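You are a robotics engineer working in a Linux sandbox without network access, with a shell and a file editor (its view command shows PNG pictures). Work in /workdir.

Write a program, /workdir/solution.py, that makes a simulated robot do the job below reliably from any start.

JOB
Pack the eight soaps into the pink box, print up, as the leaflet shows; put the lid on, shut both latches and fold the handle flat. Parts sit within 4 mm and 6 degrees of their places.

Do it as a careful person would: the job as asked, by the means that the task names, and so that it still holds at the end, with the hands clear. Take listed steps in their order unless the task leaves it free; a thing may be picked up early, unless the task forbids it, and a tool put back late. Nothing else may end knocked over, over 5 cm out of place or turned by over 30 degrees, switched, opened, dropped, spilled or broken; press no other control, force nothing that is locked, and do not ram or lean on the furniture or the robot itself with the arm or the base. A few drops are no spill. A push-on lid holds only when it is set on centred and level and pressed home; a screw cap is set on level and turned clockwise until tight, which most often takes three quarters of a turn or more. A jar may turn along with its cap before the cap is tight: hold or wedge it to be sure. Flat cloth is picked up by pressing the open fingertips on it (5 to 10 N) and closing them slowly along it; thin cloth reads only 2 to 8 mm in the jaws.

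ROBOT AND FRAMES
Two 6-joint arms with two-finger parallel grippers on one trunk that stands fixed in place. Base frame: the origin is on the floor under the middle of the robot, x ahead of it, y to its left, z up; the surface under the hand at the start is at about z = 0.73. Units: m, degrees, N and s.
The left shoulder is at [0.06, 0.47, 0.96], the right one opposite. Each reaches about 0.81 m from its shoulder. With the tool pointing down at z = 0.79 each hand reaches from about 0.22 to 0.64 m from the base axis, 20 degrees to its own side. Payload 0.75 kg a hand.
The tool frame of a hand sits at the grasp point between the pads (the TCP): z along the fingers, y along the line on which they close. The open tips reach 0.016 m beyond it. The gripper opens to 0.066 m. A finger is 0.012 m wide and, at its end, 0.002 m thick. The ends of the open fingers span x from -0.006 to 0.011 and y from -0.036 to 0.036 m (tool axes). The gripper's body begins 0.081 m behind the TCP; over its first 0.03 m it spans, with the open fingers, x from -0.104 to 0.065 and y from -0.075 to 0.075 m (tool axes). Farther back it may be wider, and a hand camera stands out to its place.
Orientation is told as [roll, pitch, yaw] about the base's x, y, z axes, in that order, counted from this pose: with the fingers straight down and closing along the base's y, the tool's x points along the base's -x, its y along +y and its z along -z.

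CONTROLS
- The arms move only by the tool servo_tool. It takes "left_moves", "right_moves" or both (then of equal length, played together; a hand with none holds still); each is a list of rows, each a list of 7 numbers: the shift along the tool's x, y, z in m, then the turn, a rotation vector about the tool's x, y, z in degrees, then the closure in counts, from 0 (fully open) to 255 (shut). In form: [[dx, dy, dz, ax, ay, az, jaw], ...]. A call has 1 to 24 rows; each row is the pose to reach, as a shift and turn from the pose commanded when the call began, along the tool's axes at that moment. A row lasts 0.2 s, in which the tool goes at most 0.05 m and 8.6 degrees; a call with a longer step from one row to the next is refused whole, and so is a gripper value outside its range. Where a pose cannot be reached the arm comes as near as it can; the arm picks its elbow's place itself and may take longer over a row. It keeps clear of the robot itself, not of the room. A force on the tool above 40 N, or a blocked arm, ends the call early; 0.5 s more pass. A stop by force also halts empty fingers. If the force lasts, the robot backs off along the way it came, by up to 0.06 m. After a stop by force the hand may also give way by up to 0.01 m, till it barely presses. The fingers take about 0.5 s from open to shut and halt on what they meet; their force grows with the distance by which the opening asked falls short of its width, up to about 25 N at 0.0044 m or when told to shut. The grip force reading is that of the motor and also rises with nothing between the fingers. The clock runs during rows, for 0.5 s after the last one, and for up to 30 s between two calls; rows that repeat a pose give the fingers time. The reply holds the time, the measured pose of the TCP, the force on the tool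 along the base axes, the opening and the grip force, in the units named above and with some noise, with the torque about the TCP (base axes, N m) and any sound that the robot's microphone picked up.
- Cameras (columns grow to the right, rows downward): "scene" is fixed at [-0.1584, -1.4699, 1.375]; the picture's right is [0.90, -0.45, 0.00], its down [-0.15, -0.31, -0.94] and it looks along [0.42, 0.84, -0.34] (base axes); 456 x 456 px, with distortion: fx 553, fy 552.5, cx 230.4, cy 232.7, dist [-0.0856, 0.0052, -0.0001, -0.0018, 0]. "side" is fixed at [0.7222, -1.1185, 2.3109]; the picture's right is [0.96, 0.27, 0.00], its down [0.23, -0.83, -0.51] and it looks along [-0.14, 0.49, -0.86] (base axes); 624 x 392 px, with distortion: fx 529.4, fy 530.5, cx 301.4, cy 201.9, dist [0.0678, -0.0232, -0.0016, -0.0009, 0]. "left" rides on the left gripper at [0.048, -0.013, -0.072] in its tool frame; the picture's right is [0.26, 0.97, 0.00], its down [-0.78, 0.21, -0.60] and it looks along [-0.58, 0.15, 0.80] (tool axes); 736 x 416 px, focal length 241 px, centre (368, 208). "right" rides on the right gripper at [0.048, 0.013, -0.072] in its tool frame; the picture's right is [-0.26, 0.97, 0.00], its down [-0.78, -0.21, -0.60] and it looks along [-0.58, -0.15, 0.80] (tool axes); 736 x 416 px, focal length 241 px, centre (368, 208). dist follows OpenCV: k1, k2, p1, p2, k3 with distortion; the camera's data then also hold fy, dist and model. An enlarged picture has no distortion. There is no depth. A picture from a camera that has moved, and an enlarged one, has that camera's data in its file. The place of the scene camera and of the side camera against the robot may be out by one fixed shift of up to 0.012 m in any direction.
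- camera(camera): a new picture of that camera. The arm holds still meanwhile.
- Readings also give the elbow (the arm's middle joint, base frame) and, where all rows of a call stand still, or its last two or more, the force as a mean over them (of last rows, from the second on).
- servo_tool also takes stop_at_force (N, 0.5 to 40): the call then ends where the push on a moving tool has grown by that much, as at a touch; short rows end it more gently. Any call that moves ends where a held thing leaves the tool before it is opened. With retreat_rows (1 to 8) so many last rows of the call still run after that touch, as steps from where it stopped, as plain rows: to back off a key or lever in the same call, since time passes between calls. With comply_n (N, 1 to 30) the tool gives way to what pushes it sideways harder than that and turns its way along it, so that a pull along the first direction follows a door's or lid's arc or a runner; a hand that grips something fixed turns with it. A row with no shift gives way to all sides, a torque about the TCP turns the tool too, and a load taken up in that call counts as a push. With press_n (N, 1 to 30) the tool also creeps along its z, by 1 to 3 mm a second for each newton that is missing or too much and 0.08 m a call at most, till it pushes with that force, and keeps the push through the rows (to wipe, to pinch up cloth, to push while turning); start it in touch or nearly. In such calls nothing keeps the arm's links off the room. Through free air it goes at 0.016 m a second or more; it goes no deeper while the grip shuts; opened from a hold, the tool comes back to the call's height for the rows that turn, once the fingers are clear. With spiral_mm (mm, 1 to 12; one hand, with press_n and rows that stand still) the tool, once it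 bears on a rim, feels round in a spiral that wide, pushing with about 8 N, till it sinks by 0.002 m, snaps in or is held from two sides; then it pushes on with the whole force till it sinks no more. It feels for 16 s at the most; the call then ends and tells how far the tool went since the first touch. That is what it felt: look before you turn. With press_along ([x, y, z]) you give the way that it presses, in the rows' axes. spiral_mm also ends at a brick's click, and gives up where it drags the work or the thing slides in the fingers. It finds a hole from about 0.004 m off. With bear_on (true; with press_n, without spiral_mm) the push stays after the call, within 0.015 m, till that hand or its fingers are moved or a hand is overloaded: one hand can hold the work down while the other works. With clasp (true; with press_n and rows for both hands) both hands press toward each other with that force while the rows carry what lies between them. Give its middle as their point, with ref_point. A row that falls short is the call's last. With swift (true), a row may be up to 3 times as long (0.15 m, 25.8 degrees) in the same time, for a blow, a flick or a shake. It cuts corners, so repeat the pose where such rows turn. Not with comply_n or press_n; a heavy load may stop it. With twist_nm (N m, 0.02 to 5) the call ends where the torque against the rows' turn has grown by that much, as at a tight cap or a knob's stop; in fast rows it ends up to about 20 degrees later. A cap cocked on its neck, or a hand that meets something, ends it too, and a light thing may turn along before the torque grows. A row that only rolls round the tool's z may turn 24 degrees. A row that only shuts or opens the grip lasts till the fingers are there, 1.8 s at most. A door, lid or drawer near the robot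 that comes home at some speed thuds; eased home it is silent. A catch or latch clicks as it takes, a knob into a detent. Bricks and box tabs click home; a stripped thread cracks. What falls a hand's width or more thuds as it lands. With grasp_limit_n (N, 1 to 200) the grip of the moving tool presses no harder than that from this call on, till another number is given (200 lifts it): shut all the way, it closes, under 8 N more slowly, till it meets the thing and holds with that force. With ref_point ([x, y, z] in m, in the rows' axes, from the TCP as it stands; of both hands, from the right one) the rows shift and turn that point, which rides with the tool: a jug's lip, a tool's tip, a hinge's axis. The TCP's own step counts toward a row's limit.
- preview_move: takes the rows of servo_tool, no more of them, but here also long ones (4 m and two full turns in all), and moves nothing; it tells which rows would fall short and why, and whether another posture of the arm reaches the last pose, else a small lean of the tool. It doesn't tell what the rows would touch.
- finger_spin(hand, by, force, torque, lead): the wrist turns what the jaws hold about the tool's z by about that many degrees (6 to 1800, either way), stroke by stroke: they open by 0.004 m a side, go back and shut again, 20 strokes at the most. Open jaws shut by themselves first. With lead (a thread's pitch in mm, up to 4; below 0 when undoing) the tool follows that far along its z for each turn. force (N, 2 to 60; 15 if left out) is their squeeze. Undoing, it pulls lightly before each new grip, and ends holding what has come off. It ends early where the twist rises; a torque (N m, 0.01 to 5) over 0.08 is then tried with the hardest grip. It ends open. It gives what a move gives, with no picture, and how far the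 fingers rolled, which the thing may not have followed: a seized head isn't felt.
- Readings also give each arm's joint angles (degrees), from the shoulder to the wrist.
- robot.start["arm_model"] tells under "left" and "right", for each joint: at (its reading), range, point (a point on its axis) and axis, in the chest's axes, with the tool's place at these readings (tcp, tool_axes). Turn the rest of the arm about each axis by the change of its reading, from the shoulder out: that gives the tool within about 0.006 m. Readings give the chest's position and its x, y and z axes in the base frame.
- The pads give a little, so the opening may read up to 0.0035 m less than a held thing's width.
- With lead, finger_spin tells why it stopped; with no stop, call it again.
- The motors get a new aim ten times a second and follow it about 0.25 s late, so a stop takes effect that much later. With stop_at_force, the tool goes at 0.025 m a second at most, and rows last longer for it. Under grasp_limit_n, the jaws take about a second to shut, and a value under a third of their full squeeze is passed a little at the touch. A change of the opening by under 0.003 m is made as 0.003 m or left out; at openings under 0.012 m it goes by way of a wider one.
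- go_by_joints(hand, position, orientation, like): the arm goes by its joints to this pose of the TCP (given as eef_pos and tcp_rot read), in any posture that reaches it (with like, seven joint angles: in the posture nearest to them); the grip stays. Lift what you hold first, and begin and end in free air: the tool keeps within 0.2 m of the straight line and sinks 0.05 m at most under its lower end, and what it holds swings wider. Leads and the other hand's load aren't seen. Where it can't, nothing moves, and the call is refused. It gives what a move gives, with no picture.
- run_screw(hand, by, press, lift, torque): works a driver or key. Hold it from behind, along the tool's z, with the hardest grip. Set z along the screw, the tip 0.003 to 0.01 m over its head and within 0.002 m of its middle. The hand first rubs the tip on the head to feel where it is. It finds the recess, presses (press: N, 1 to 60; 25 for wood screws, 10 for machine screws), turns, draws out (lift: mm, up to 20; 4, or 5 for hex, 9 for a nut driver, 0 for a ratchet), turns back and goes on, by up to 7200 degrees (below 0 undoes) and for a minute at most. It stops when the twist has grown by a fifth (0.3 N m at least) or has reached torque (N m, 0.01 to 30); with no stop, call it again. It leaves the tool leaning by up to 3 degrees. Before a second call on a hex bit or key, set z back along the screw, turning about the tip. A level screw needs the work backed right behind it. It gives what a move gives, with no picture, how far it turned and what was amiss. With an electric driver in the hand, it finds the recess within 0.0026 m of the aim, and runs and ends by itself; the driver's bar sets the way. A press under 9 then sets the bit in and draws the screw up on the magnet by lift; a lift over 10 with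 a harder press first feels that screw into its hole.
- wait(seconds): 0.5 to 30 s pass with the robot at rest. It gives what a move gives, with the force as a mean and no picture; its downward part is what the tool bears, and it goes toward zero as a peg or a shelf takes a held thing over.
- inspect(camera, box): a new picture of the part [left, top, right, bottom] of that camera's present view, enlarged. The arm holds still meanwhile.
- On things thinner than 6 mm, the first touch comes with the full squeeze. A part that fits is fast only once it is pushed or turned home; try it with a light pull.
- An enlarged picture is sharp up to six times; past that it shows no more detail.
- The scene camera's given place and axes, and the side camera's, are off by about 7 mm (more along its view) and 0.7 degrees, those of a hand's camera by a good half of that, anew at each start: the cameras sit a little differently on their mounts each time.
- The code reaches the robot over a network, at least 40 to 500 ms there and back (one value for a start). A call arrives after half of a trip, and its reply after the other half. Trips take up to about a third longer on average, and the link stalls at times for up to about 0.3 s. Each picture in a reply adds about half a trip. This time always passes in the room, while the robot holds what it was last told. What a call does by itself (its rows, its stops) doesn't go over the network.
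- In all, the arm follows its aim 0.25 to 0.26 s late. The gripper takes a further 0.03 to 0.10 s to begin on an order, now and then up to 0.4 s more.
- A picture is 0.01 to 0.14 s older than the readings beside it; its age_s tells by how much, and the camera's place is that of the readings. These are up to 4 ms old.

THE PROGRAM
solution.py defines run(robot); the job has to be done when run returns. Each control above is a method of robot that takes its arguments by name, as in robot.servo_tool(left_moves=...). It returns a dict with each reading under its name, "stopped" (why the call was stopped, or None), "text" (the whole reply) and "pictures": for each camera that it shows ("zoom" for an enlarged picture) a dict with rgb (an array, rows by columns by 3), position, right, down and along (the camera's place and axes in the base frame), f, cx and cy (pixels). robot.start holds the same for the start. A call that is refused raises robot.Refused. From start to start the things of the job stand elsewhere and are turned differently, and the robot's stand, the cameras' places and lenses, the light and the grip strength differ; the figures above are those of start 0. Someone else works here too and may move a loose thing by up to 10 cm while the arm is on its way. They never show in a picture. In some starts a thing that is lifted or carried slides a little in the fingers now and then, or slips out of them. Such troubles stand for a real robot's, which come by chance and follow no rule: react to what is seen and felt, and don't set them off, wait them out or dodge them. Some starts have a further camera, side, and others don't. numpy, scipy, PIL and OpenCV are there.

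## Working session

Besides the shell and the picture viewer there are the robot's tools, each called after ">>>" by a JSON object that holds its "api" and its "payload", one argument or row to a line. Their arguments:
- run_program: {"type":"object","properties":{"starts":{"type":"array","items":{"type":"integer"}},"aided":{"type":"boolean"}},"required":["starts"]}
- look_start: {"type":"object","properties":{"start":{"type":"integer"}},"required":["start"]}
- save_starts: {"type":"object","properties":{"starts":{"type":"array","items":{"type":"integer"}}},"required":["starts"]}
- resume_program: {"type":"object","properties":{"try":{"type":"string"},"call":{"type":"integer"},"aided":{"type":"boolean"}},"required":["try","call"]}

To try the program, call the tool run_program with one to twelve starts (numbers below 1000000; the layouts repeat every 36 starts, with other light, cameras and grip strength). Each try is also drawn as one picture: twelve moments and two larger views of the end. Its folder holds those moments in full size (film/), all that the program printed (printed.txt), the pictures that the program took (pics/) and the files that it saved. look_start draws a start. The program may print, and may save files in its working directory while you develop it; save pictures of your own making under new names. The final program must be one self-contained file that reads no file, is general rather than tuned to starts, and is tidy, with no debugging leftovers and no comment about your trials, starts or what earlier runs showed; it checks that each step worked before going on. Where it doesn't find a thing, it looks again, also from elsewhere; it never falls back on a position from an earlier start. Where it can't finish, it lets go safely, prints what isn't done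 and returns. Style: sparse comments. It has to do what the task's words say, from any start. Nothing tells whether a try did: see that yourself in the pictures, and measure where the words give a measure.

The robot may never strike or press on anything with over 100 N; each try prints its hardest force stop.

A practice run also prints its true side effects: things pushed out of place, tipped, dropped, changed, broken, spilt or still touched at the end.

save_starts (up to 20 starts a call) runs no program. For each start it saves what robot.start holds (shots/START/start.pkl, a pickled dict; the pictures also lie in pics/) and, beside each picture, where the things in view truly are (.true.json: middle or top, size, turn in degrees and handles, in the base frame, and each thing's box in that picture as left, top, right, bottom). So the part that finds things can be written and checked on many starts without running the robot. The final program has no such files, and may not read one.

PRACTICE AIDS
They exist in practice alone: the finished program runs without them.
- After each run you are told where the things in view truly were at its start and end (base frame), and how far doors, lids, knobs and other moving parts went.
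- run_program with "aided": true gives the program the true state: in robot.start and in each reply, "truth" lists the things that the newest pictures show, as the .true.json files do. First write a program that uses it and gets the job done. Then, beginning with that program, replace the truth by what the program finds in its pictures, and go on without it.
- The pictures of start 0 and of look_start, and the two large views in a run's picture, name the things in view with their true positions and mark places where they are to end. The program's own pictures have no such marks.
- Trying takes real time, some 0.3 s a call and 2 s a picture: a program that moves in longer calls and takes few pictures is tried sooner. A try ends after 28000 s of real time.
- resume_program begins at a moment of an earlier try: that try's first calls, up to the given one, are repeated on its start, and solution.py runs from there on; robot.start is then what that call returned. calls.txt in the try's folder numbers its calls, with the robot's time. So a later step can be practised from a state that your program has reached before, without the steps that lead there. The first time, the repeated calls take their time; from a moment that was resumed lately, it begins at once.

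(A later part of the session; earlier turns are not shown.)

```bash
cd /workdir; cat dev/build.py; wc -l dev/src/*; grep -n "DEBUG" dev/src/*.py | wc -l; grep -n "DEBUG" dev/src/*.py
```

```text
import sys,os,textwrap,base64
os.chdir('/workdir')
def prints():
    s='# Grey pictures of the printed faces, 1 mm a pixel (JPEG).\nPRINT_PICTURES = {\n'
    for k in('red','green','cream'):
        t=base64.b64encode(open(f'dev/print_{k}.jpg','rb').read()).decode()
        s+=f"    '{k}': (\n"+''.join(f"        '{t[i:i+108]}'\n" for i in range(0,len(t),108))+'    ),\n'
    return s+'}\n\n'
def source(*extra):
    fs=sorted(os.listdir('dev/src')); fs=[f for f in fs if f.endswith('.py')]
    s=open('dev/src/'+fs[0]).read()+prints()+''.join(open('dev/src/'+f).read() for f in fs[1:])
    return s.rstrip()+'\n'+''.join('\n\n'+open(e).read() for e in extra)
if __name__=='__main__':
    open('solution.py','w').write(source(*sys.argv[1:])); open('dev/sol.py','w').write(source())
   208 dev/src/a_core.py
   400 dev/src/b_vision.py
    98 dev/src/c_world.py
    73 dev/src/d_room.py
   212 dev/src/e_arm.py
   228 dev/src/f_plan.py
   308 dev/src/g_look.py
   259 dev/src/h_handle.py
   179 dev/src/i_pack.py
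   287 dev/src/j_close.py
    44 dev/src/k_run.py
  2296 total
26
dev/src/c_world.py:91:        self.surprise = news @ trust @ news  # DEBUG
dev/src/h_handle.py:40:            print('station', self.box_in_sight, in_doubt)  # DEBUG
dev/src/h_handle.py:90:        print('gap', arm.gap, slant.round(2))  # DEBUG
dev/src/h_handle.py:179:        print('pressing', (arm.miss(T) * 1000).round(1), arm.force, arm.q.round(), (arm.command - arm.q).round(1))  # DEBUG
dev/src/h_handle.py:182:            print('dragging', (arm.miss(T) * 1000).round(1), arm.force)  # DEBUG
dev/src/h_handle.py:193:        print('move', move.thing.kind, move.hold.how, move.hold.hand, self.pose(move.thing)[:2, 3].round(3), move.goal[:2, 3].round(3), yaw_of(move.goal).round())  # DEBUG
dev/src/i_pack.py:67:        print('placing', angles[best], room[best].round(4))  # DEBUG
dev/src/i_pack.py:86:            print('settled', (miss * 1000).round(1), arm.force)  # DEBUG
dev/src/i_pack.py:134:        print('regrip', choices[best], room[best])  # DEBUG
dev/src/i_pack.py:164:        off = inv(slot_pose(index)) @ inv(self.pose(self.box)) @ self.pose(self.filled[index])  # DEBUG
dev/src/i_pack.py:165:        print('PACKED', index, (off[:2, 3] * 1000).round(1), wrap(yaw_of(off), 180).round(1), 'true', true_off(self, index))  # DEBUG
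dev/src/j_close.py:35:    print('handle score', score.max().round(4))  # DEBUG
dev/src/j_close.py:78:        lid = inv(self.pose(self.box)) @ arm.tool @ arm.grasp  # DEBUG
dev/src/j_close.py:79:        print('lid', (lid[:3, 3] * 1000).round(1), tilt_of(lid).round(1), arm.force, true_lid(arm))  # DEBUG
dev/src/j_close.py:144:        print('lid rise', round(lid_rise(lid) * 1000, 1), tilt_of(lid).round(1), sighting.match)  # DEBUG
dev/src/j_close.py:161:        a = inv(self.pose(self.box)) @ arm.tool @ TIP  # DEBUG
dev/src/j_close.py:163:        print('surprise', round(self.estimate.surprise), ((inv(self.pose(self.box)) @ arm.tool @ TIP - a)[:3, 3] * 1000).round(1))  # DEBUG
dev/src/j_close.py:193:                print('stroke', hand, swing, lean, q[2])  # DEBUG
dev/src/j_close.py:200:        def say(tag, p):  # DEBUG
dev/src/j_close.py:201:            print(tag, p, (self.lid_frame(end)[:3, :3].T @ arm.miss(tools(p)[0]) * 1000).round(1), arm.force, (arm.command - arm.q).round(1))  # DEBUG
dev/src/j_close.py:209:                say('at', point)  # DEBUG
dev/src/j_close.py:215:                say('at', point)  # DEBUG
dev/src/j_close.py:222:        print('latch', arm.clicked, hangs, angles(arm))  # DEBUG
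dev/src/j_close.py:244:            print('handle', angle, angles(arm))  # DEBUG
dev/src/j_close.py:260:        print('pushed', (arm.miss(tools[-1]) * 1000).round(1), arm.force)  # DEBUG
dev/src/k_run.py:30:                checkpoint(self)  # DEBUG
```

```bash
cd /workdir; cat dev/src/a_core.py dev/src/b_vision.py
```

```text
"""Pack eight soaps into the pink box, put the lid on, shut the latches, fold the handle."""
import base64
import itertools

import cv2
import numpy as np
from scipy.spatial.transform import Rotation

# ---------------------------------------------------------------- poses (4 x 4, or stacks of them)

DEG = np.pi / 180
TABLE = 0.73


def pose(p=(0, 0, 0), R=np.eye(3)):
    p, R = np.asarray(p, float), np.asarray(R)
    T = np.zeros(np.broadcast_shapes(p.shape[:-1], R.shape[:-2]) + (4, 4))
    T[..., :3, :3], T[..., :3, 3], T[..., 3, 3] = R, p, 1
    return T


def shift(x=0.0, y=0.0, z=0.0):
    return pose(np.stack(np.broadcast_arrays(x, y, z), -1))


def up(height):
    return shift(z=height)


def turn(axis, degrees):
    c, s = np.cos(degrees * DEG), np.sin(degrees * DEG)
    i, j = ((1, 2), (2, 0), (0, 1))['xyz'.index(axis)]
    T = np.tile(np.eye(4), np.shape(c) + (1, 1))
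    T[..., i, i], T[..., i, j], T[..., j, i], T[..., j, j] = c, -s, s, c
    return T


def flat(x, y, yaw, z=TABLE):
    return shift(x, y, z) @ turn('z', yaw)


def inv(T):
    R = np.swapaxes(T[..., :3, :3], -1, -2)
    return pose(-(R @ T[..., :3, 3:])[..., 0], R)


def apply(T, points):
    return np.asarray(points) @ np.swapaxes(T[..., :3, :3], -1, -2) + T[..., None, :3, 3]


def from_twist(twist):
    """Shift in m, then rotation vector in radians."""
    return pose(twist[..., :3], Rotation.from_rotvec(twist[..., 3:]).as_matrix())


def to_twist(T):
    return np.concatenate([T[..., :3, 3], Rotation.from_matrix(T[..., :3, :3]).as_rotvec()], -1)


def adjoint(T):
    R = T[:3, :3]
    return np.block([[R, np.cross(T[:3, 3], R.T).T], [np.zeros((3, 3)), R]])


def between(A, B, parts):
    """Poses at these parts of the straight way from A to B."""
    return A @ from_twist(np.outer(parts, to_twist(inv(A) @ B)))


def yaw_of(T):
    return np.arctan2(T[..., 1, 0], T[..., 0, 0]) / DEG


def tilt_of(T):
    return np.arccos(np.clip(T[..., 2, 2], -1, 1)) / DEG


def wrap(degrees, period=360):
    return (degrees + period / 2) % period - period / 2


def norm(v):
    return np.linalg.norm(v, axis=-1)


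def unit(v):
    return v / (norm(v)[..., None] + 1e-12)


def spread(metres, degrees):
    return np.array([metres] * 3 + [degrees * DEG] * 3)


def grid(*axes):
    return np.stack(np.meshgrid(*axes, indexing='ij'), -1).reshape(-1, len(axes))


# ---------------------------------------------------------------- the robot

HANDS = ('right', 'left')
SHOULDER = {'left': np.array([0.06, 0.47, 0.96]), 'right': np.array([0.06, -0.47, 0.96])}
UPPER_ARM, FOREARM, HAND = 0.3059, 0.3, 0.2
# Joints: azimuth, upper arm elevation, elbow bend, forearm roll, wrist bend, wrist roll.
JOINT_LOW = np.array([-110, 8, 6, -170, 10, -171])
JOINT_HIGH = np.array([110, 135, 150, 170, 123, 171])
STIFFNESS = np.array([3.3, 3.3, 0.65, 0.65])  # N m a degree, from the upper arm to the wrist bend
DOWN = pose(R=np.diag([-1.0, 1.0, -1.0]))
TIP = shift(0.0035, 0, 0.0156)
OPEN = 0.066


def joint_frames(hand, q):
    T, frames = pose(SHOULDER[hand]), []
    angles = np.moveaxis(q * [1, -1, 1, 1, 1, 1], -1, 0)
    for axis, angle, length in zip('zyyxyx', angles, (0, UPPER_ARM, FOREARM, 0, 0, HAND)):
        T = T @ turn(axis, angle)
        frames.append(T)
        T = T @ shift(length)
    return frames + [T @ turn('y', 90)]


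def forward(hand, q):
    return joint_frames(hand, q)[-1]


def joints(hand, T):
    """Joint angles for a tool pose; beyond reach the elbow bend turns negative."""
    wrist = T[..., :3, 3] - HAND * T[..., :3, 2] - SHOULDER[hand]
    cos = (norm(wrist) ** 2 - UPPER_ARM ** 2 - FOREARM ** 2) / (2 * UPPER_ARM * FOREARM)
    bend = np.arccos(np.clip(cos, -1, 1))
    azimuth = np.arctan2(wrist[..., 1], wrist[..., 0]) / DEG
    rise = (np.arctan2(wrist[..., 2], norm(wrist[..., :2]))
            + np.arctan2(FOREARM * np.sin(bend), UPPER_ARM + FOREARM * np.cos(bend))) / DEG
    M = inv(turn('z', azimuth) @ turn('y', bend / DEG - rise)) @ T @ turn('y', -90)
    return np.stack([azimuth, rise, bend / DEG - 100 * np.maximum(cos - 1, 0),
                     np.arctan2(M[..., 1, 0], -M[..., 2, 0]) / DEG,
                     np.arccos(np.clip(M[..., 0, 0], -1, 1)) / DEG,
                     np.arctan2(M[..., 0, 1], M[..., 0, 2]) / DEG], -1)


def joint_margin(q):
    return np.minimum(q - JOINT_LOW, JOINT_HIGH - q).min(-1)


def gravity_torques(hand, q, load):
    frames = joint_frames(hand, q)
    elbow, wrist, tool = (frames[i][..., :3, 3] for i in (2, 4, 6))
    gripper = (wrist + tool) / 2 - 0.01 * frames[6][..., :3, 0]
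    torques = []
    for i, axis in ((1, 1), (2, 1), (3, 0), (4, 1)):
        masses = ((elbow, 1.0 * (i < 2)), (wrist, 1.0 * (i < 3)), (gripper, 0.9), (tool, load))
        moment = sum(mass * (place - frames[i][..., :3, 3]) for place, mass in masses)
        torques.append((np.cross(moment, [0, 0, -9.8]) * frames[i][..., :3, axis]).sum(-1))
    return np.stack(torques, -1) * [-1, 1, 1, 1]


def bearing_down(hand, q):
    """How far each joint's command has to lead it for the tool to press down with one newton."""
    extra = np.zeros(q.shape)
    extra[..., 1:5] = (gravity_torques(hand, q, 1 / 9.8) - gravity_torques(hand, q, 0)) / STIFFNESS
    return extra


def finger_points(gap, heights=(0, 0.01, 0.02, 0.035, 0.057, 0.067)):
    """Corners of one finger's cross-sections at these heights over its tip, in the tool frame."""
    return np.array([[x, gap / 2 + y, 0.0156 - h] for h in heights
                     for x in (-0.0011 - 0.38 * h, 0.0079 + 0.21 * h + 0.3 * max(h - 0.035, 0))
                     for y in (0.09 * h, min(0.0023 + 0.42 * h, 0.028))])


# ---------------------------------------------------------------- the things

SOAP = {'red': np.array([0.113, 0.058, 0.035]), 'green': np.array([0.121, 0.060, 0.044]),
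        'cream': np.array([0.113, 0.056, 0.030])}
NAMES = {kind: kind + ' soap' * (kind in SOAP) for kind in (*SOAP, 'box', 'lid', 'leaflet')}
MASS = {'red': 0.202, 'green': 0.28, 'cream': 0.165, 'lid': 0.2}

# The box's frame lies in the middle of its foot, the lid's in the middle of its lower edge,
# a soap's in the middle of its printed face; x runs along each. Outlines are half length,
# half width and corner radius.
BOX_HEIGHT, BOX_FLOOR, SKIRT = 0.15, 0.003, 0.0157
RIM_OUT, RIM_IN = np.array([0.1462, 0.095, 0.0384]), np.array([0.1354, 0.084, 0.0287])
FOOT_OUT, FOOT_IN = np.array([0.1157, 0.0666, 0.021]), np.array([0.1141, 0.0647, 0.019])
BRACKET = np.array([0.1606, 0.0459, 0.137])
LID_OUT, LID_SEAT = np.array([0.1513, 0.1, 0.0425]), 0.139


def outline_distance(points, outline):
    q = np.abs(points[..., :2]) - outline[..., :2] + outline[..., 2:]
    return norm(np.maximum(q, 0)) + np.minimum(q.max(-1), 0) - outline[..., 2]


def outline_points(outline, z, along=18, across=8, corner=5):
    """Points and outward normals round a rounded rectangle."""
    a, b, r = outline
    angles = (np.arange(4 * corner) + 0.5) / corner * np.pi / 2
    rows = [[np.sign(c) * (a - r) + r * c, np.sign(s) * (b - r) + r * s, z, c, s, 0]
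            for c, s in zip(np.cos(angles), np.sin(angles))]
    for s in (1, -1):
        rows += [[t * (a - r), s * b, z, 0, s, 0] for t in np.linspace(-1, 1, along)]
        rows += [[s * a, t * (b - r), z, s, 0, 0] for t in np.linspace(-1, 1, across)]
    return np.hsplit(np.array(rows), 2)


def block_corners(low, high):
    return grid(*zip(low, high))


# ---------------------------------------------------------------- pictures

PRINT_CELL = 0.001
PRINTS = {kind: cv2.imdecode(np.frombuffer(base64.b64decode(text), np.uint8), 0).astype(np.float32)
          for kind, text in PRINT_PICTURES.items()}
# Glare on the film begins at these multiples of the wrapper's own brightness.
GLARE = {'red': 2.25, 'green': 2.25, 'cream': 1.3}


def blur(image, sigma):
    return cv2.GaussianBlur(image, (0, 0), sigma)


def sample(image, pixels):
    maps = (pixels - 0.5).astype(np.float32).reshape(-1, pixels.shape[-2], 2)
    return cv2.remap(image, maps, None, cv2.INTER_LINEAR).reshape(pixels.shape[:-1] + image.shape[2:])


class View:
    """A hand camera's picture. Poses given to the fitting functions are in this camera's frame."""

    def __init__(self, picture, balance=1.0):
        self.rgb = blur(np.minimum(picture['rgb'] * (balance / np.min(balance)), 255).astype(np.float32), 0.6)
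        self.grey = self.rgb.mean(2)
        self.f, self.centre = picture['f'], np.array([picture['cx'], picture['cy']])
        self.free = np.zeros(self.grey.shape, np.float32)
        self.free[4:-4, 4:-4] = 1

    def project(self, points):
        return points[..., :2] / np.maximum(points[..., 2:], 0.004) * self.f + self.centre

    def hide(self, points, margin=4):
        points = points[points[:, 2] > 0.01]
        if len(points) < 3:
            return
        hull = cv2.convexHull(np.round(self.project(points)).astype(np.int32))
        cv2.fillConvexPoly(self.free, hull, 0)
        cv2.polylines(self.free, [hull], True, 0, 2 * margin)

    def hide_fingers(self, mount, gap):
        for side in (1, -1):
            self.hide(apply(inv(mount), finger_points(gap, (0, 0.057, 0.072, 0.086)) * [1, side, 1]))

    def rectify(self, image, T, shape, cell):
        """The x-y plane of T as a picture with x to the right and y down, and where it is seen."""
        rows, columns = ((np.arange(n) - (n - 1) / 2) * cell for n in shape)
        points = rows[:, None, None] * T[:3, 1] + columns[:, None] * T[:3, 0] + T[:3, 3]
        pixels = self.project(points)
        coarse = 0.4 * cell * self.f / max(T[2, 3], 0.05)
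        seen = (sample(self.free, pixels) > 0.99) & (points[..., 2] > 0.02)
        return sample(blur(image, coarse) if coarse > 0.6 else image, pixels), seen.astype(np.float32)


class Sighting:
    """A thing's pose in the camera frame, with the information on a twist applied before it."""

    def __init__(self, T, information, match, seen):
        self.T, self.information, self.match, self.seen = T, information, match, seen


# ---------------------------------------------------------------- colours

NEUTRAL = 0.4


def ramp(value, low, high):
    return np.clip((value - low) / (high - low), 0, 1)


def redness(rgb):
    return (rgb[..., 0] - rgb[..., 1]) / (rgb[..., 0] + rgb[..., 1] + 10)


def yellowness(rgb):
    return (rgb[..., 1] - rgb[..., 2]) / (rgb[..., 1] + rgb[..., 2] + 10)


def blueness(rgb):
    return (rgb[..., 2] - rgb[..., 0]) / (rgb[..., 2] + rgb[..., 0] + 10)


def pinkness(rgb):
    return np.exp(-((redness(rgb) - 0.15) / 0.095) ** 4)


def washed_out(rgb):
    return ramp(rgb[..., 0], 240, 250)


def colour_map(view, kind):
    red, yellow = redness(view.rgb), yellowness(view.rgb)
    if kind == 'box':
        return pinkness(view.rgb) * ramp(-yellow, -0.08, -0.04)
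    level = np.percentile(view.grey[view.free == view.free.max()], 35)
    bright = ramp(view.grey / level, 1.1, 1.4) * ramp(-np.abs(red), -0.09, -0.06)
    # White print and glare count neither for nor against a coloured wrapper.
    if kind == 'red':
        return np.maximum(ramp(red, 0.08, 0.22), NEUTRAL * bright)
    if kind == 'green':
        return np.maximum(ramp(yellow - red, 0.06, 0.14) * ramp(-red, -0.015, 0.015), NEUTRAL * bright)
    return bright * ramp(yellow, 0.01, 0.045) if kind == 'cream' else bright


def find_blobs(view, camera, kind, half, z, count, margin=0.012, cell=0.005):
    """Likely places (x, y, yaw, score) of a rectangle of this colour at height z, best first."""
    middle = np.array([0.55, -0.22])
    shape = (int(1.6 / cell) | 1, int(0.9 / cell) | 1)
    colour, seen = view.rectify(colour_map(view, kind), inv(camera) @ shift(*middle, z), shape, cell)
    colour = (colour - NEUTRAL) * seen
    n = int((norm(half) + margin) / cell) + 1
    cells = grid(*[np.arange(-n, n + 1) * cell] * 2)[:, ::-1]
    yaws, scores = np.arange(0, 180, 7.5), []
    for yaw in yaws:
        outside = (np.abs(cells @ turn('z', yaw)[:2, :2]) - half).max(1).reshape(2 * n + 1, -1)
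        kernel = np.where(outside < 0, 1, -0.5 * (outside < margin)) / (outside < 0).sum()
        scores.append(cv2.filter2D(colour, -1, kernel.astype(np.float32), borderType=cv2.BORDER_CONSTANT))
    best, turns, found = np.max(scores, 0), np.argmax(scores, 0), []
    while len(found) < count and best.max() > 0.15:
        row, column = np.unravel_index(best.argmax(), shape)
        place = middle + (np.array([column, row]) - (np.array(shape[::-1]) - 1) / 2) * cell
        found.append((*place, yaws[turns[row, column]], best.max()))
        cv2.circle(best, (int(column), int(row)), int(1.8 * half[1] / cell), 0, -1)
    return found


# ---------------------------------------------------------------- soaps, by their print

def print_detail(patch, seen, sigma):
    def mean(image, s):
        return blur(image * seen, s) / (blur(seen, s) + 1e-3)

    detail = mean(patch, sigma) - mean(patch, 3.5 * sigma)
    energy = mean(detail ** 2, 9)
    return detail / np.sqrt(energy + 0.3 * energy[seen > 0].mean() + 1e-3)


def search_print(view, kind, T, reach, turns):
    """The poses near T at which the print fits best, one for each turn, best first."""
    cell = 2 * PRINT_CELL
    model = cv2.resize(PRINTS[kind], None, fx=0.5, fy=0.5, interpolation=cv2.INTER_AREA)
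    model = print_detail(model, np.ones_like(model), 0.9)
    n, found = int(reach / cell), []
    for angle in turns:
        turned = T @ turn('z', angle)
        patch, seen = view.rectify(view.grey, turned, np.add(model.shape, 2 * n), cell)
        if seen.sum() > 0.25 * model.size:
            scores = cv2.matchTemplate(print_detail(patch, seen, 0.9) * seen, model, cv2.TM_CCORR)
            _, score, _, (column, row) = cv2.minMaxLoc(scores)
            found.append((score, turned @ shift((column - n) * cell, (row - n) * cell)))
    return [T for _, T in sorted(found, key=lambda item: -item[0])]


def fit_print(view, kind, T):
    model = PRINTS[kind]
    rows, columns = ((np.arange(n) - (n - 1) / 2) * PRINT_CELL for n in model.shape)
    points = grid(rows, columns, [0.0])[:, [1, 0, 2]]
    finest = max(0.8, 0.7 * norm(T[:3, 3]) / view.f / PRINT_CELL)
    for sigma in (2.5, 2.5, 2, 2, 1.5, 1.5, 1, 1, 0, 0, 0):
        sigma = max(sigma, finest)
        patch, seen = view.rectify(view.grey, T, model.shape, PRINT_CELL)
        if seen.any():
            glare = blur(patch, 1) > GLARE[kind] * np.percentile(patch[seen > 0], 25)
            seen *= blur(glare * seen, 2) < 0.12
        weight = cv2.erode(seen, np.ones((3, 3)), borderValue=0).ravel()
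        if weight.mean() < 0.2:
            return None
        wanted, got = print_detail(model, seen, sigma), print_detail(patch, seen, sigma)
        down, right = np.gradient((wanted + got) / 2, PRINT_CELL)
        ray = points - inv(T)[:3, 3]
        slope = np.c_[right.ravel(), down.ravel()]
        slope = np.c_[slope, -(slope * ray[:, :2]).sum(1) / ray[:, 2]]
        J = np.c_[slope, np.cross(points, slope)]
        error = (wanted - got).ravel()
        robust = weight / (1 + blur((wanted - got) ** 2, 2).ravel() / 0.25)
        information = J.T * robust @ J / (10 * sigma ** 2 * (error ** 2 @ robust / robust.sum() + 0.02))
        normal = J.T * robust @ J + np.diag(spread(0.002, 1.5 if sigma > 1.8 else 4) ** -2)
        T = T @ from_twist(np.linalg.solve(normal, J.T @ (robust * error)))
    wanted, got = wanted.ravel() * weight, got.ravel() * weight
    back = adjoint(inv(T))
    return Sighting(T, back.T @ information @ back, wanted @ got / (norm(wanted) * norm(got)), weight.mean())


def see_soap(view, kind, T, reach=0.012, turns=(-8, -4, 0, 4, 8), tries=2):
    for guess in search_print(view, kind, T, reach, turns)[:tries]:
        sighting = fit_print(view, kind, guess)
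        if sighting and 0.4 < sighting.match < 0.85:
            sighting = fit_print(view, kind, sighting.T)
        as_expected = sighting and (np.abs(to_twist(inv(T) @ sighting.T)) < spread(0.003, 4)).all()
        if sighting and sighting.match > (0.45 if as_expected else 0.6):
            return sighting
    return None


# ---------------------------------------------------------------- fingers, box and lid, by their edges

def edge_pixels(view, T, points, along, outward):
    pixels = view.project(apply(T, points))
    normals = unit(view.project(apply(T, points + 1e-4 * along)) - pixels)[:, ::-1] * [1, -1]
    side = ((view.project(apply(T, points + 1e-4 * outward)) - pixels) * normals).sum(1)
    return pixels, normals * np.sign(side)[:, None]


def find_edges(view, pixels, normals, radius, rate):
    """How far along its normal the edge lies from each pixel, and how clear it is."""
    steps = np.arange(-radius - 2, radius + 2.01, 0.5)
    line = pixels[:, None] + steps[:, None] * normals[:, None]
    tangents = (normals[:, ::-1] * [1, -1])[:, None]
    profile = np.mean([sample(view.rgb, line + k * tangents) for k in (-3, -1.5, 0, 1.5, 3)], 0)
    slope, steps, each = norm(profile[:, 5:-3] - profile[:, 3:-5]), steps[4:-4], np.arange(len(pixels))
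    score = rate(profile[:, :-8], profile[:, 8:]) * np.sqrt(slope / (slope.max(1, keepdims=True) + 1e-6))
    k = np.clip((score * np.exp(-0.5 * (steps / radius) ** 2)).argmax(1), 3, len(steps) - 4)
    clear = score[each, k]
    k = k - 2 + np.argmax([slope[each, k + i] for i in range(-2, 3)], 0)
    a, b, c = (slope[each, k + i] for i in (-1, 0, 1))
    offsets = steps[k] + 0.5 * np.clip(0.5 * (a - c) / np.minimum(a - 2 * b + c, -1e-6), -1, 1)
    return offsets, clear * (sample(view.free, pixels + offsets[:, None] * normals) > 0.99)


def fit_edges(view, T, edges, radii, prior=spread(0.02, 5)):
    """edges(eye) gives the visible points, their directions along and outward, and a rating of colours."""
    moved = np.zeros(6)
    for radius in radii:
        points, along, outward, rate = edges(inv(T)[:3, 3])
        pixels, normals = edge_pixels(view, T, points, along, outward)
        offsets, clear = find_edges(view, pixels, normals, radius, rate)
        shown = (sample(view.free, pixels) > 0.99) & (apply(T, points)[:, 2] > 0.02)
        used = shown & (clear > 0.25)
        if used.sum() < 12:
            return None
        targets, normals = (pixels + offsets[:, None] * normals)[used], normals[used]
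        for _ in range(5):
            P = apply(T, points[used])
            error = ((targets - view.project(P)) * normals).sum(1)
            slope = np.c_[normals, -(normals * P[:, :2]).sum(1) / P[:, 2]] * view.f / P[:, 2:]
            J = np.c_[slope, np.cross(P, slope)]
            weight = 1 / (1 + (error / max(0.5, radius / 4 - 0.3)) ** 2)
            information = J.T * weight @ J
            step = np.linalg.solve(information + np.diag(prior ** -2.0), J.T @ (weight * error) - moved / prior ** 2)
            T, moved = from_twist(step) @ T, moved + step
    return Sighting(T, information, (np.abs(error) < 1).sum() / shown.sum(), shown.mean())


def pink_edge(inner, outer):
    return pinkness(inner) * ramp(np.abs(redness(inner) - redness(outer)), 0, 0.1)


def brighter(a, b):
    return np.log((a.sum(-1) + 10) / (b.sum(-1) + 10))


def finger_edges(gap):
    lines = (((0.00856, 0.0023, 0.01555), (0.01587, 0.01735, -0.02), np.linspace(0.08, 0.7, 10)),
             ((0.0079, -0.0001, 0.01555), (-0.00114, -0.0001, 0.01555), np.linspace(0.3, 0.75, 5)),
             ((-0.00114, -0.0001, 0.01555), (-0.02105, 0.0054, -0.04), np.linspace(0.08, 0.9, 12)))
    points = np.vstack([a + np.outer(parts, np.subtract(b, a)) for a, b, parts in lines])
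    along = np.vstack([np.tile(np.subtract(b, a), (len(parts), 1)) for a, b, parts in lines])
    one = (points + [0, gap / 2, 0], along, points - [0, 0.008, -0.015])
    both = [np.vstack([v, v * [1, -1, 1]]) for v in one]
    return lambda eye: (*both, lambda inner, outer: ramp(brighter(outer, inner), 0, 0.5))


def see_fingers(view, mount, gap):
    edges = finger_edges(gap)
    points, along, outward, _ = edges(None)
    T = inv(mount)
    normals = edge_pixels(view, T, points, along, outward)[1]
    shifts = grid(*[np.arange(-0.013, 0.0131, 0.001)] * 3)
    pixels = view.project(apply(T, points) + shifts[:, None])
    light = np.log(blur(view.grey, 1.5) + 5)
    score = np.clip(sample(light, pixels + 3 * normals) - sample(light, pixels - 3 * normals), -0.2, 0.35)
    return fit_edges(view, pose(shifts[score.sum(1).argmax()]) @ T, edges, (6, 4, 3, 3), spread(0.006, 0.3))


def box_edges(eye):
    def ray_at(points, z):
        return points + (eye - points) * (z - points[:, 2:]) / (eye[2] - points[:, 2:] + 1e-9)

    def facing(points, outward):
        return (unit(eye - points) * outward).sum(1)

    top, opening = outline_points(RIM_OUT, BOX_HEIGHT), outline_points(RIM_IN, BOX_HEIGHT)
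    skirt, foot = outline_points(RIM_OUT, BOX_HEIGHT - SKIRT), outline_points(FOOT_OUT, 0.001)
    ends = grid([1, -1], np.linspace(-0.8, 0.8, 6), [1]) * BRACKET
    bracket = ends, np.sign(ends) * [1, 0, 0]
    parts = ((opening, np.full(len(opening[0]), True)),
             (top, facing(*top) < 0),
             (skirt, (facing(*skirt) > 0.02) & (facing(*skirt) < 0.2) & (np.abs(skirt[0][:, 1]) > 0.065)),
             (foot, (facing(*foot) > 0.2) & (np.abs(foot[0][:, 1]) > 0.065)
              & (outline_distance(ray_at(foot[0], BOX_HEIGHT - SKIRT), RIM_OUT) > 0.004)),
             (bracket, (facing(*bracket) < 0) & (outline_distance(ray_at(ends, BOX_HEIGHT), RIM_OUT) > 0.003)))
    points, outward = (np.vstack([part[i][visible] for part, visible in parts]) for i in (0, 1))
    is_opening = (np.arange(len(points)) < len(opening[0]))[:, None]

    def rate(inner, outer):
        return np.where(is_opening, np.maximum(pinkness(outer), washed_out(outer)) * ramp(brighter(outer, inner), 0, 0.2),
                        np.maximum(pink_edge(inner, outer), washed_out(inner) * ramp(brighter(inner, outer), 0, 0.25)))

    return points, np.cross([0, 0, 1], outward), outward, rate


LID_PROFILE = np.array([[0, 0], [0, 0.0107], [0.0009, 0.0127], [0.002, 0.0135]])


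def lid_edges(eye):
    points, outward = outline_points(LID_OUT, 0, 36, corner=8)
    rays = unit(eye - points)
    near = (rays * outward).sum(1)
    keep = (np.abs(points[:, 1]) > 0.052) & ((near > 0.2) | (rays[:, 2] > 0.25))
    points, outward, near = points[keep], outward[keep], near[keep]
    rings = points - LID_PROFILE[:, None, :1] * outward + LID_PROFILE[:, None, 1:] * [0, 0, 1]
    outermost = (((rings - eye) * outward).sum(-1) / np.maximum(eye[2] - rings[..., 2], 0.01)).argmax(0) * (near < 0)

    def rate(inner, outer):
        contrast = np.maximum(ramp(brighter(inner, outer), 0, 0.25), ramp(redness(outer) - redness(inner), 0.03, 0.1))
        return contrast * ramp(-redness(inner), -0.09, -0.05)

    return (rings[outermost, np.arange(len(points))], np.cross([0, 0, 1], outward),
            outward - np.outer(near, [0, 0, 1]), rate)


def wall_edges(eye):
    """The foot of the box and the upright outlines of its corners, where the lid and the latches don't hide them."""
    foot, outward = outline_points(FOOT_IN + 0.0033, 0, 0, 0, 30)
    rising = outline_points(RIM_IN + 0.0026, BOX_HEIGHT, 0, 0, 30)[0] - foot
    shown = ((eye - foot) * np.cross(np.cross([0, 0, 1], outward), rising)).sum(1) > 0
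    turning, parts = np.flatnonzero(shown != np.roll(shown, 1)), np.linspace(0.1, 0.8, 15)
    corners = np.repeat(turning, len(parts))
    upright = foot[corners] + np.tile(parts, len(turning))[:, None] * rising[corners], rising[corners], outward[corners]
    foot, outward = outline_points(FOOT_IN + 0.0028, 0.0019, 8, 7, 2)
    near = (unit(eye - foot) * outward).sum(1) > 0.2
    level = foot[near], np.cross([0, 0, 1], outward[near]), outward[near] - [0, 0, 1]
    points, along, outward = (np.vstack(pair) for pair in zip(upright, level))
    x, y, z = np.abs(ray := np.linspace(points, eye, 80)).transpose(2, 0, 1)
    hidden = (((outline_distance(ray, LID_OUT) < 0.004) & (np.abs(z - 0.146) < 0.016))
              | ((np.abs(x - 0.165) < 0.024) & (y < 0.035) & (np.abs(z - 0.126) < 0.031))
              | ((x < 0.165) & (y < 0.049) & (np.abs(z - 0.128) < 0.012))).any(0)
    return points[~hidden], along[~hidden], outward[~hidden], pink_edge


def latch_lines(eye, lines):
    """Level lines across the latch on the near end; they show only from low down."""
    lines = np.array(lines) * [np.sign(eye[0]), 1, 1]
    points = (lines[:, None] + grid([0], np.linspace(-0.025, 0.025, 8 * (eye[2] < 0.16)), [0])).reshape(-1, 3)
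    return points, np.zeros_like(points) + [0, 1, 0], (points - [0, 0, 0.134]) * [0, 0, 1]


def closed_edges(eye):
    """The box with its lid on: lid, walls, the gaps round the bar that carries a latch, and the flap's end."""
    seat = np.array([0, 0, LID_SEAT])
    points, *rest = lid_edges(eye - seat)
    *edges, rates = zip(
        (points + seat, *rest), wall_edges(eye),
        (*latch_lines(eye, [[0.1574, 0, 0.1379], [0.1541, 0, 0.1302]]),
         lambda inner, outer: pinkness(inner) * ramp(brighter(inner, outer), 0, 0.3)),
        (*latch_lines(eye, [[0.1687, 0, 0.1026]]),
         lambda inner, outer: pink_edge(outer, inner) * ramp(-redness(inner), -0.09, -0.05)))
    part = np.repeat(range(len(rates)), [len(points) for points in edges[0]])[:, None]
    return (*map(np.vstack, edges), lambda inner, outer: np.choose(part, [rate(inner, outer) for rate in rates]))


def search_outline(view, T, edges, reach=54):
    """T shifted across the picture to where the edges fit best."""
    points, along, outward, rate = edges(inv(T)[:3, 3])
    if not len(points):
        return T
    pixels, normals = edge_pixels(view, T, points, along, outward)
    shifts = grid(*[np.arange(-reach, reach + 1, 2)] * 2)
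    pixels, across = pixels[:, None] + shifts, 3 * normals[:, None]
    score = rate(sample(view.rgb, pixels - across), sample(view.rgb, pixels + across)) * sample(view.free, pixels)
    return shift(*shifts[score.sum(0).argmax()] * np.median(apply(T, points)[:, 2]) / view.f) @ T


WIDE_SEARCH = (24, 16, 12, 8, 6, 4, 3, 3)


def see_outline(view, T, edges, radii=WIDE_SEARCH[2:], match=0.5):
    sighting = fit_edges(view, T, edges, radii)
    return sighting if sighting and sighting.match > match else None


def follow_outline(view, T, edges):
    """The best fit of an outline near T; long edges alone also fit when it is shifted along them."""
    best = see_outline(view, T, edges, WIDE_SEARCH[4:])
    for along in (0, None, 0.016, -0.016):
        if best and best.match > 0.93:
            break
        start = search_outline(view, T, edges) if along is None else (best.T if best and along else T) @ shift(along)
        best = see_outline(view, start, edges, match=best.match + 0.02 if best else 0.5) or best
    for along in (0, 0.04, -0.04, 0.08, -0.08, 0):
        if best and best.match < 0.87:
            best = see_outline(view, best.T @ shift(along), edges, WIDE_SEARCH, best.match + 0.04) or best
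    return best


def see_nearest(view, T, edges):
    """The fit of an outline that is nearest to T, since edges behind the thing may fit as well."""
    fits = [see_outline(view, T, edges, WIDE_SEARCH[start:]) for start in (5, 3, 1)]
    return max(filter(None, fits), key=lambda fit: fit.match - 0.08 * fits.index(fit), default=None)
```

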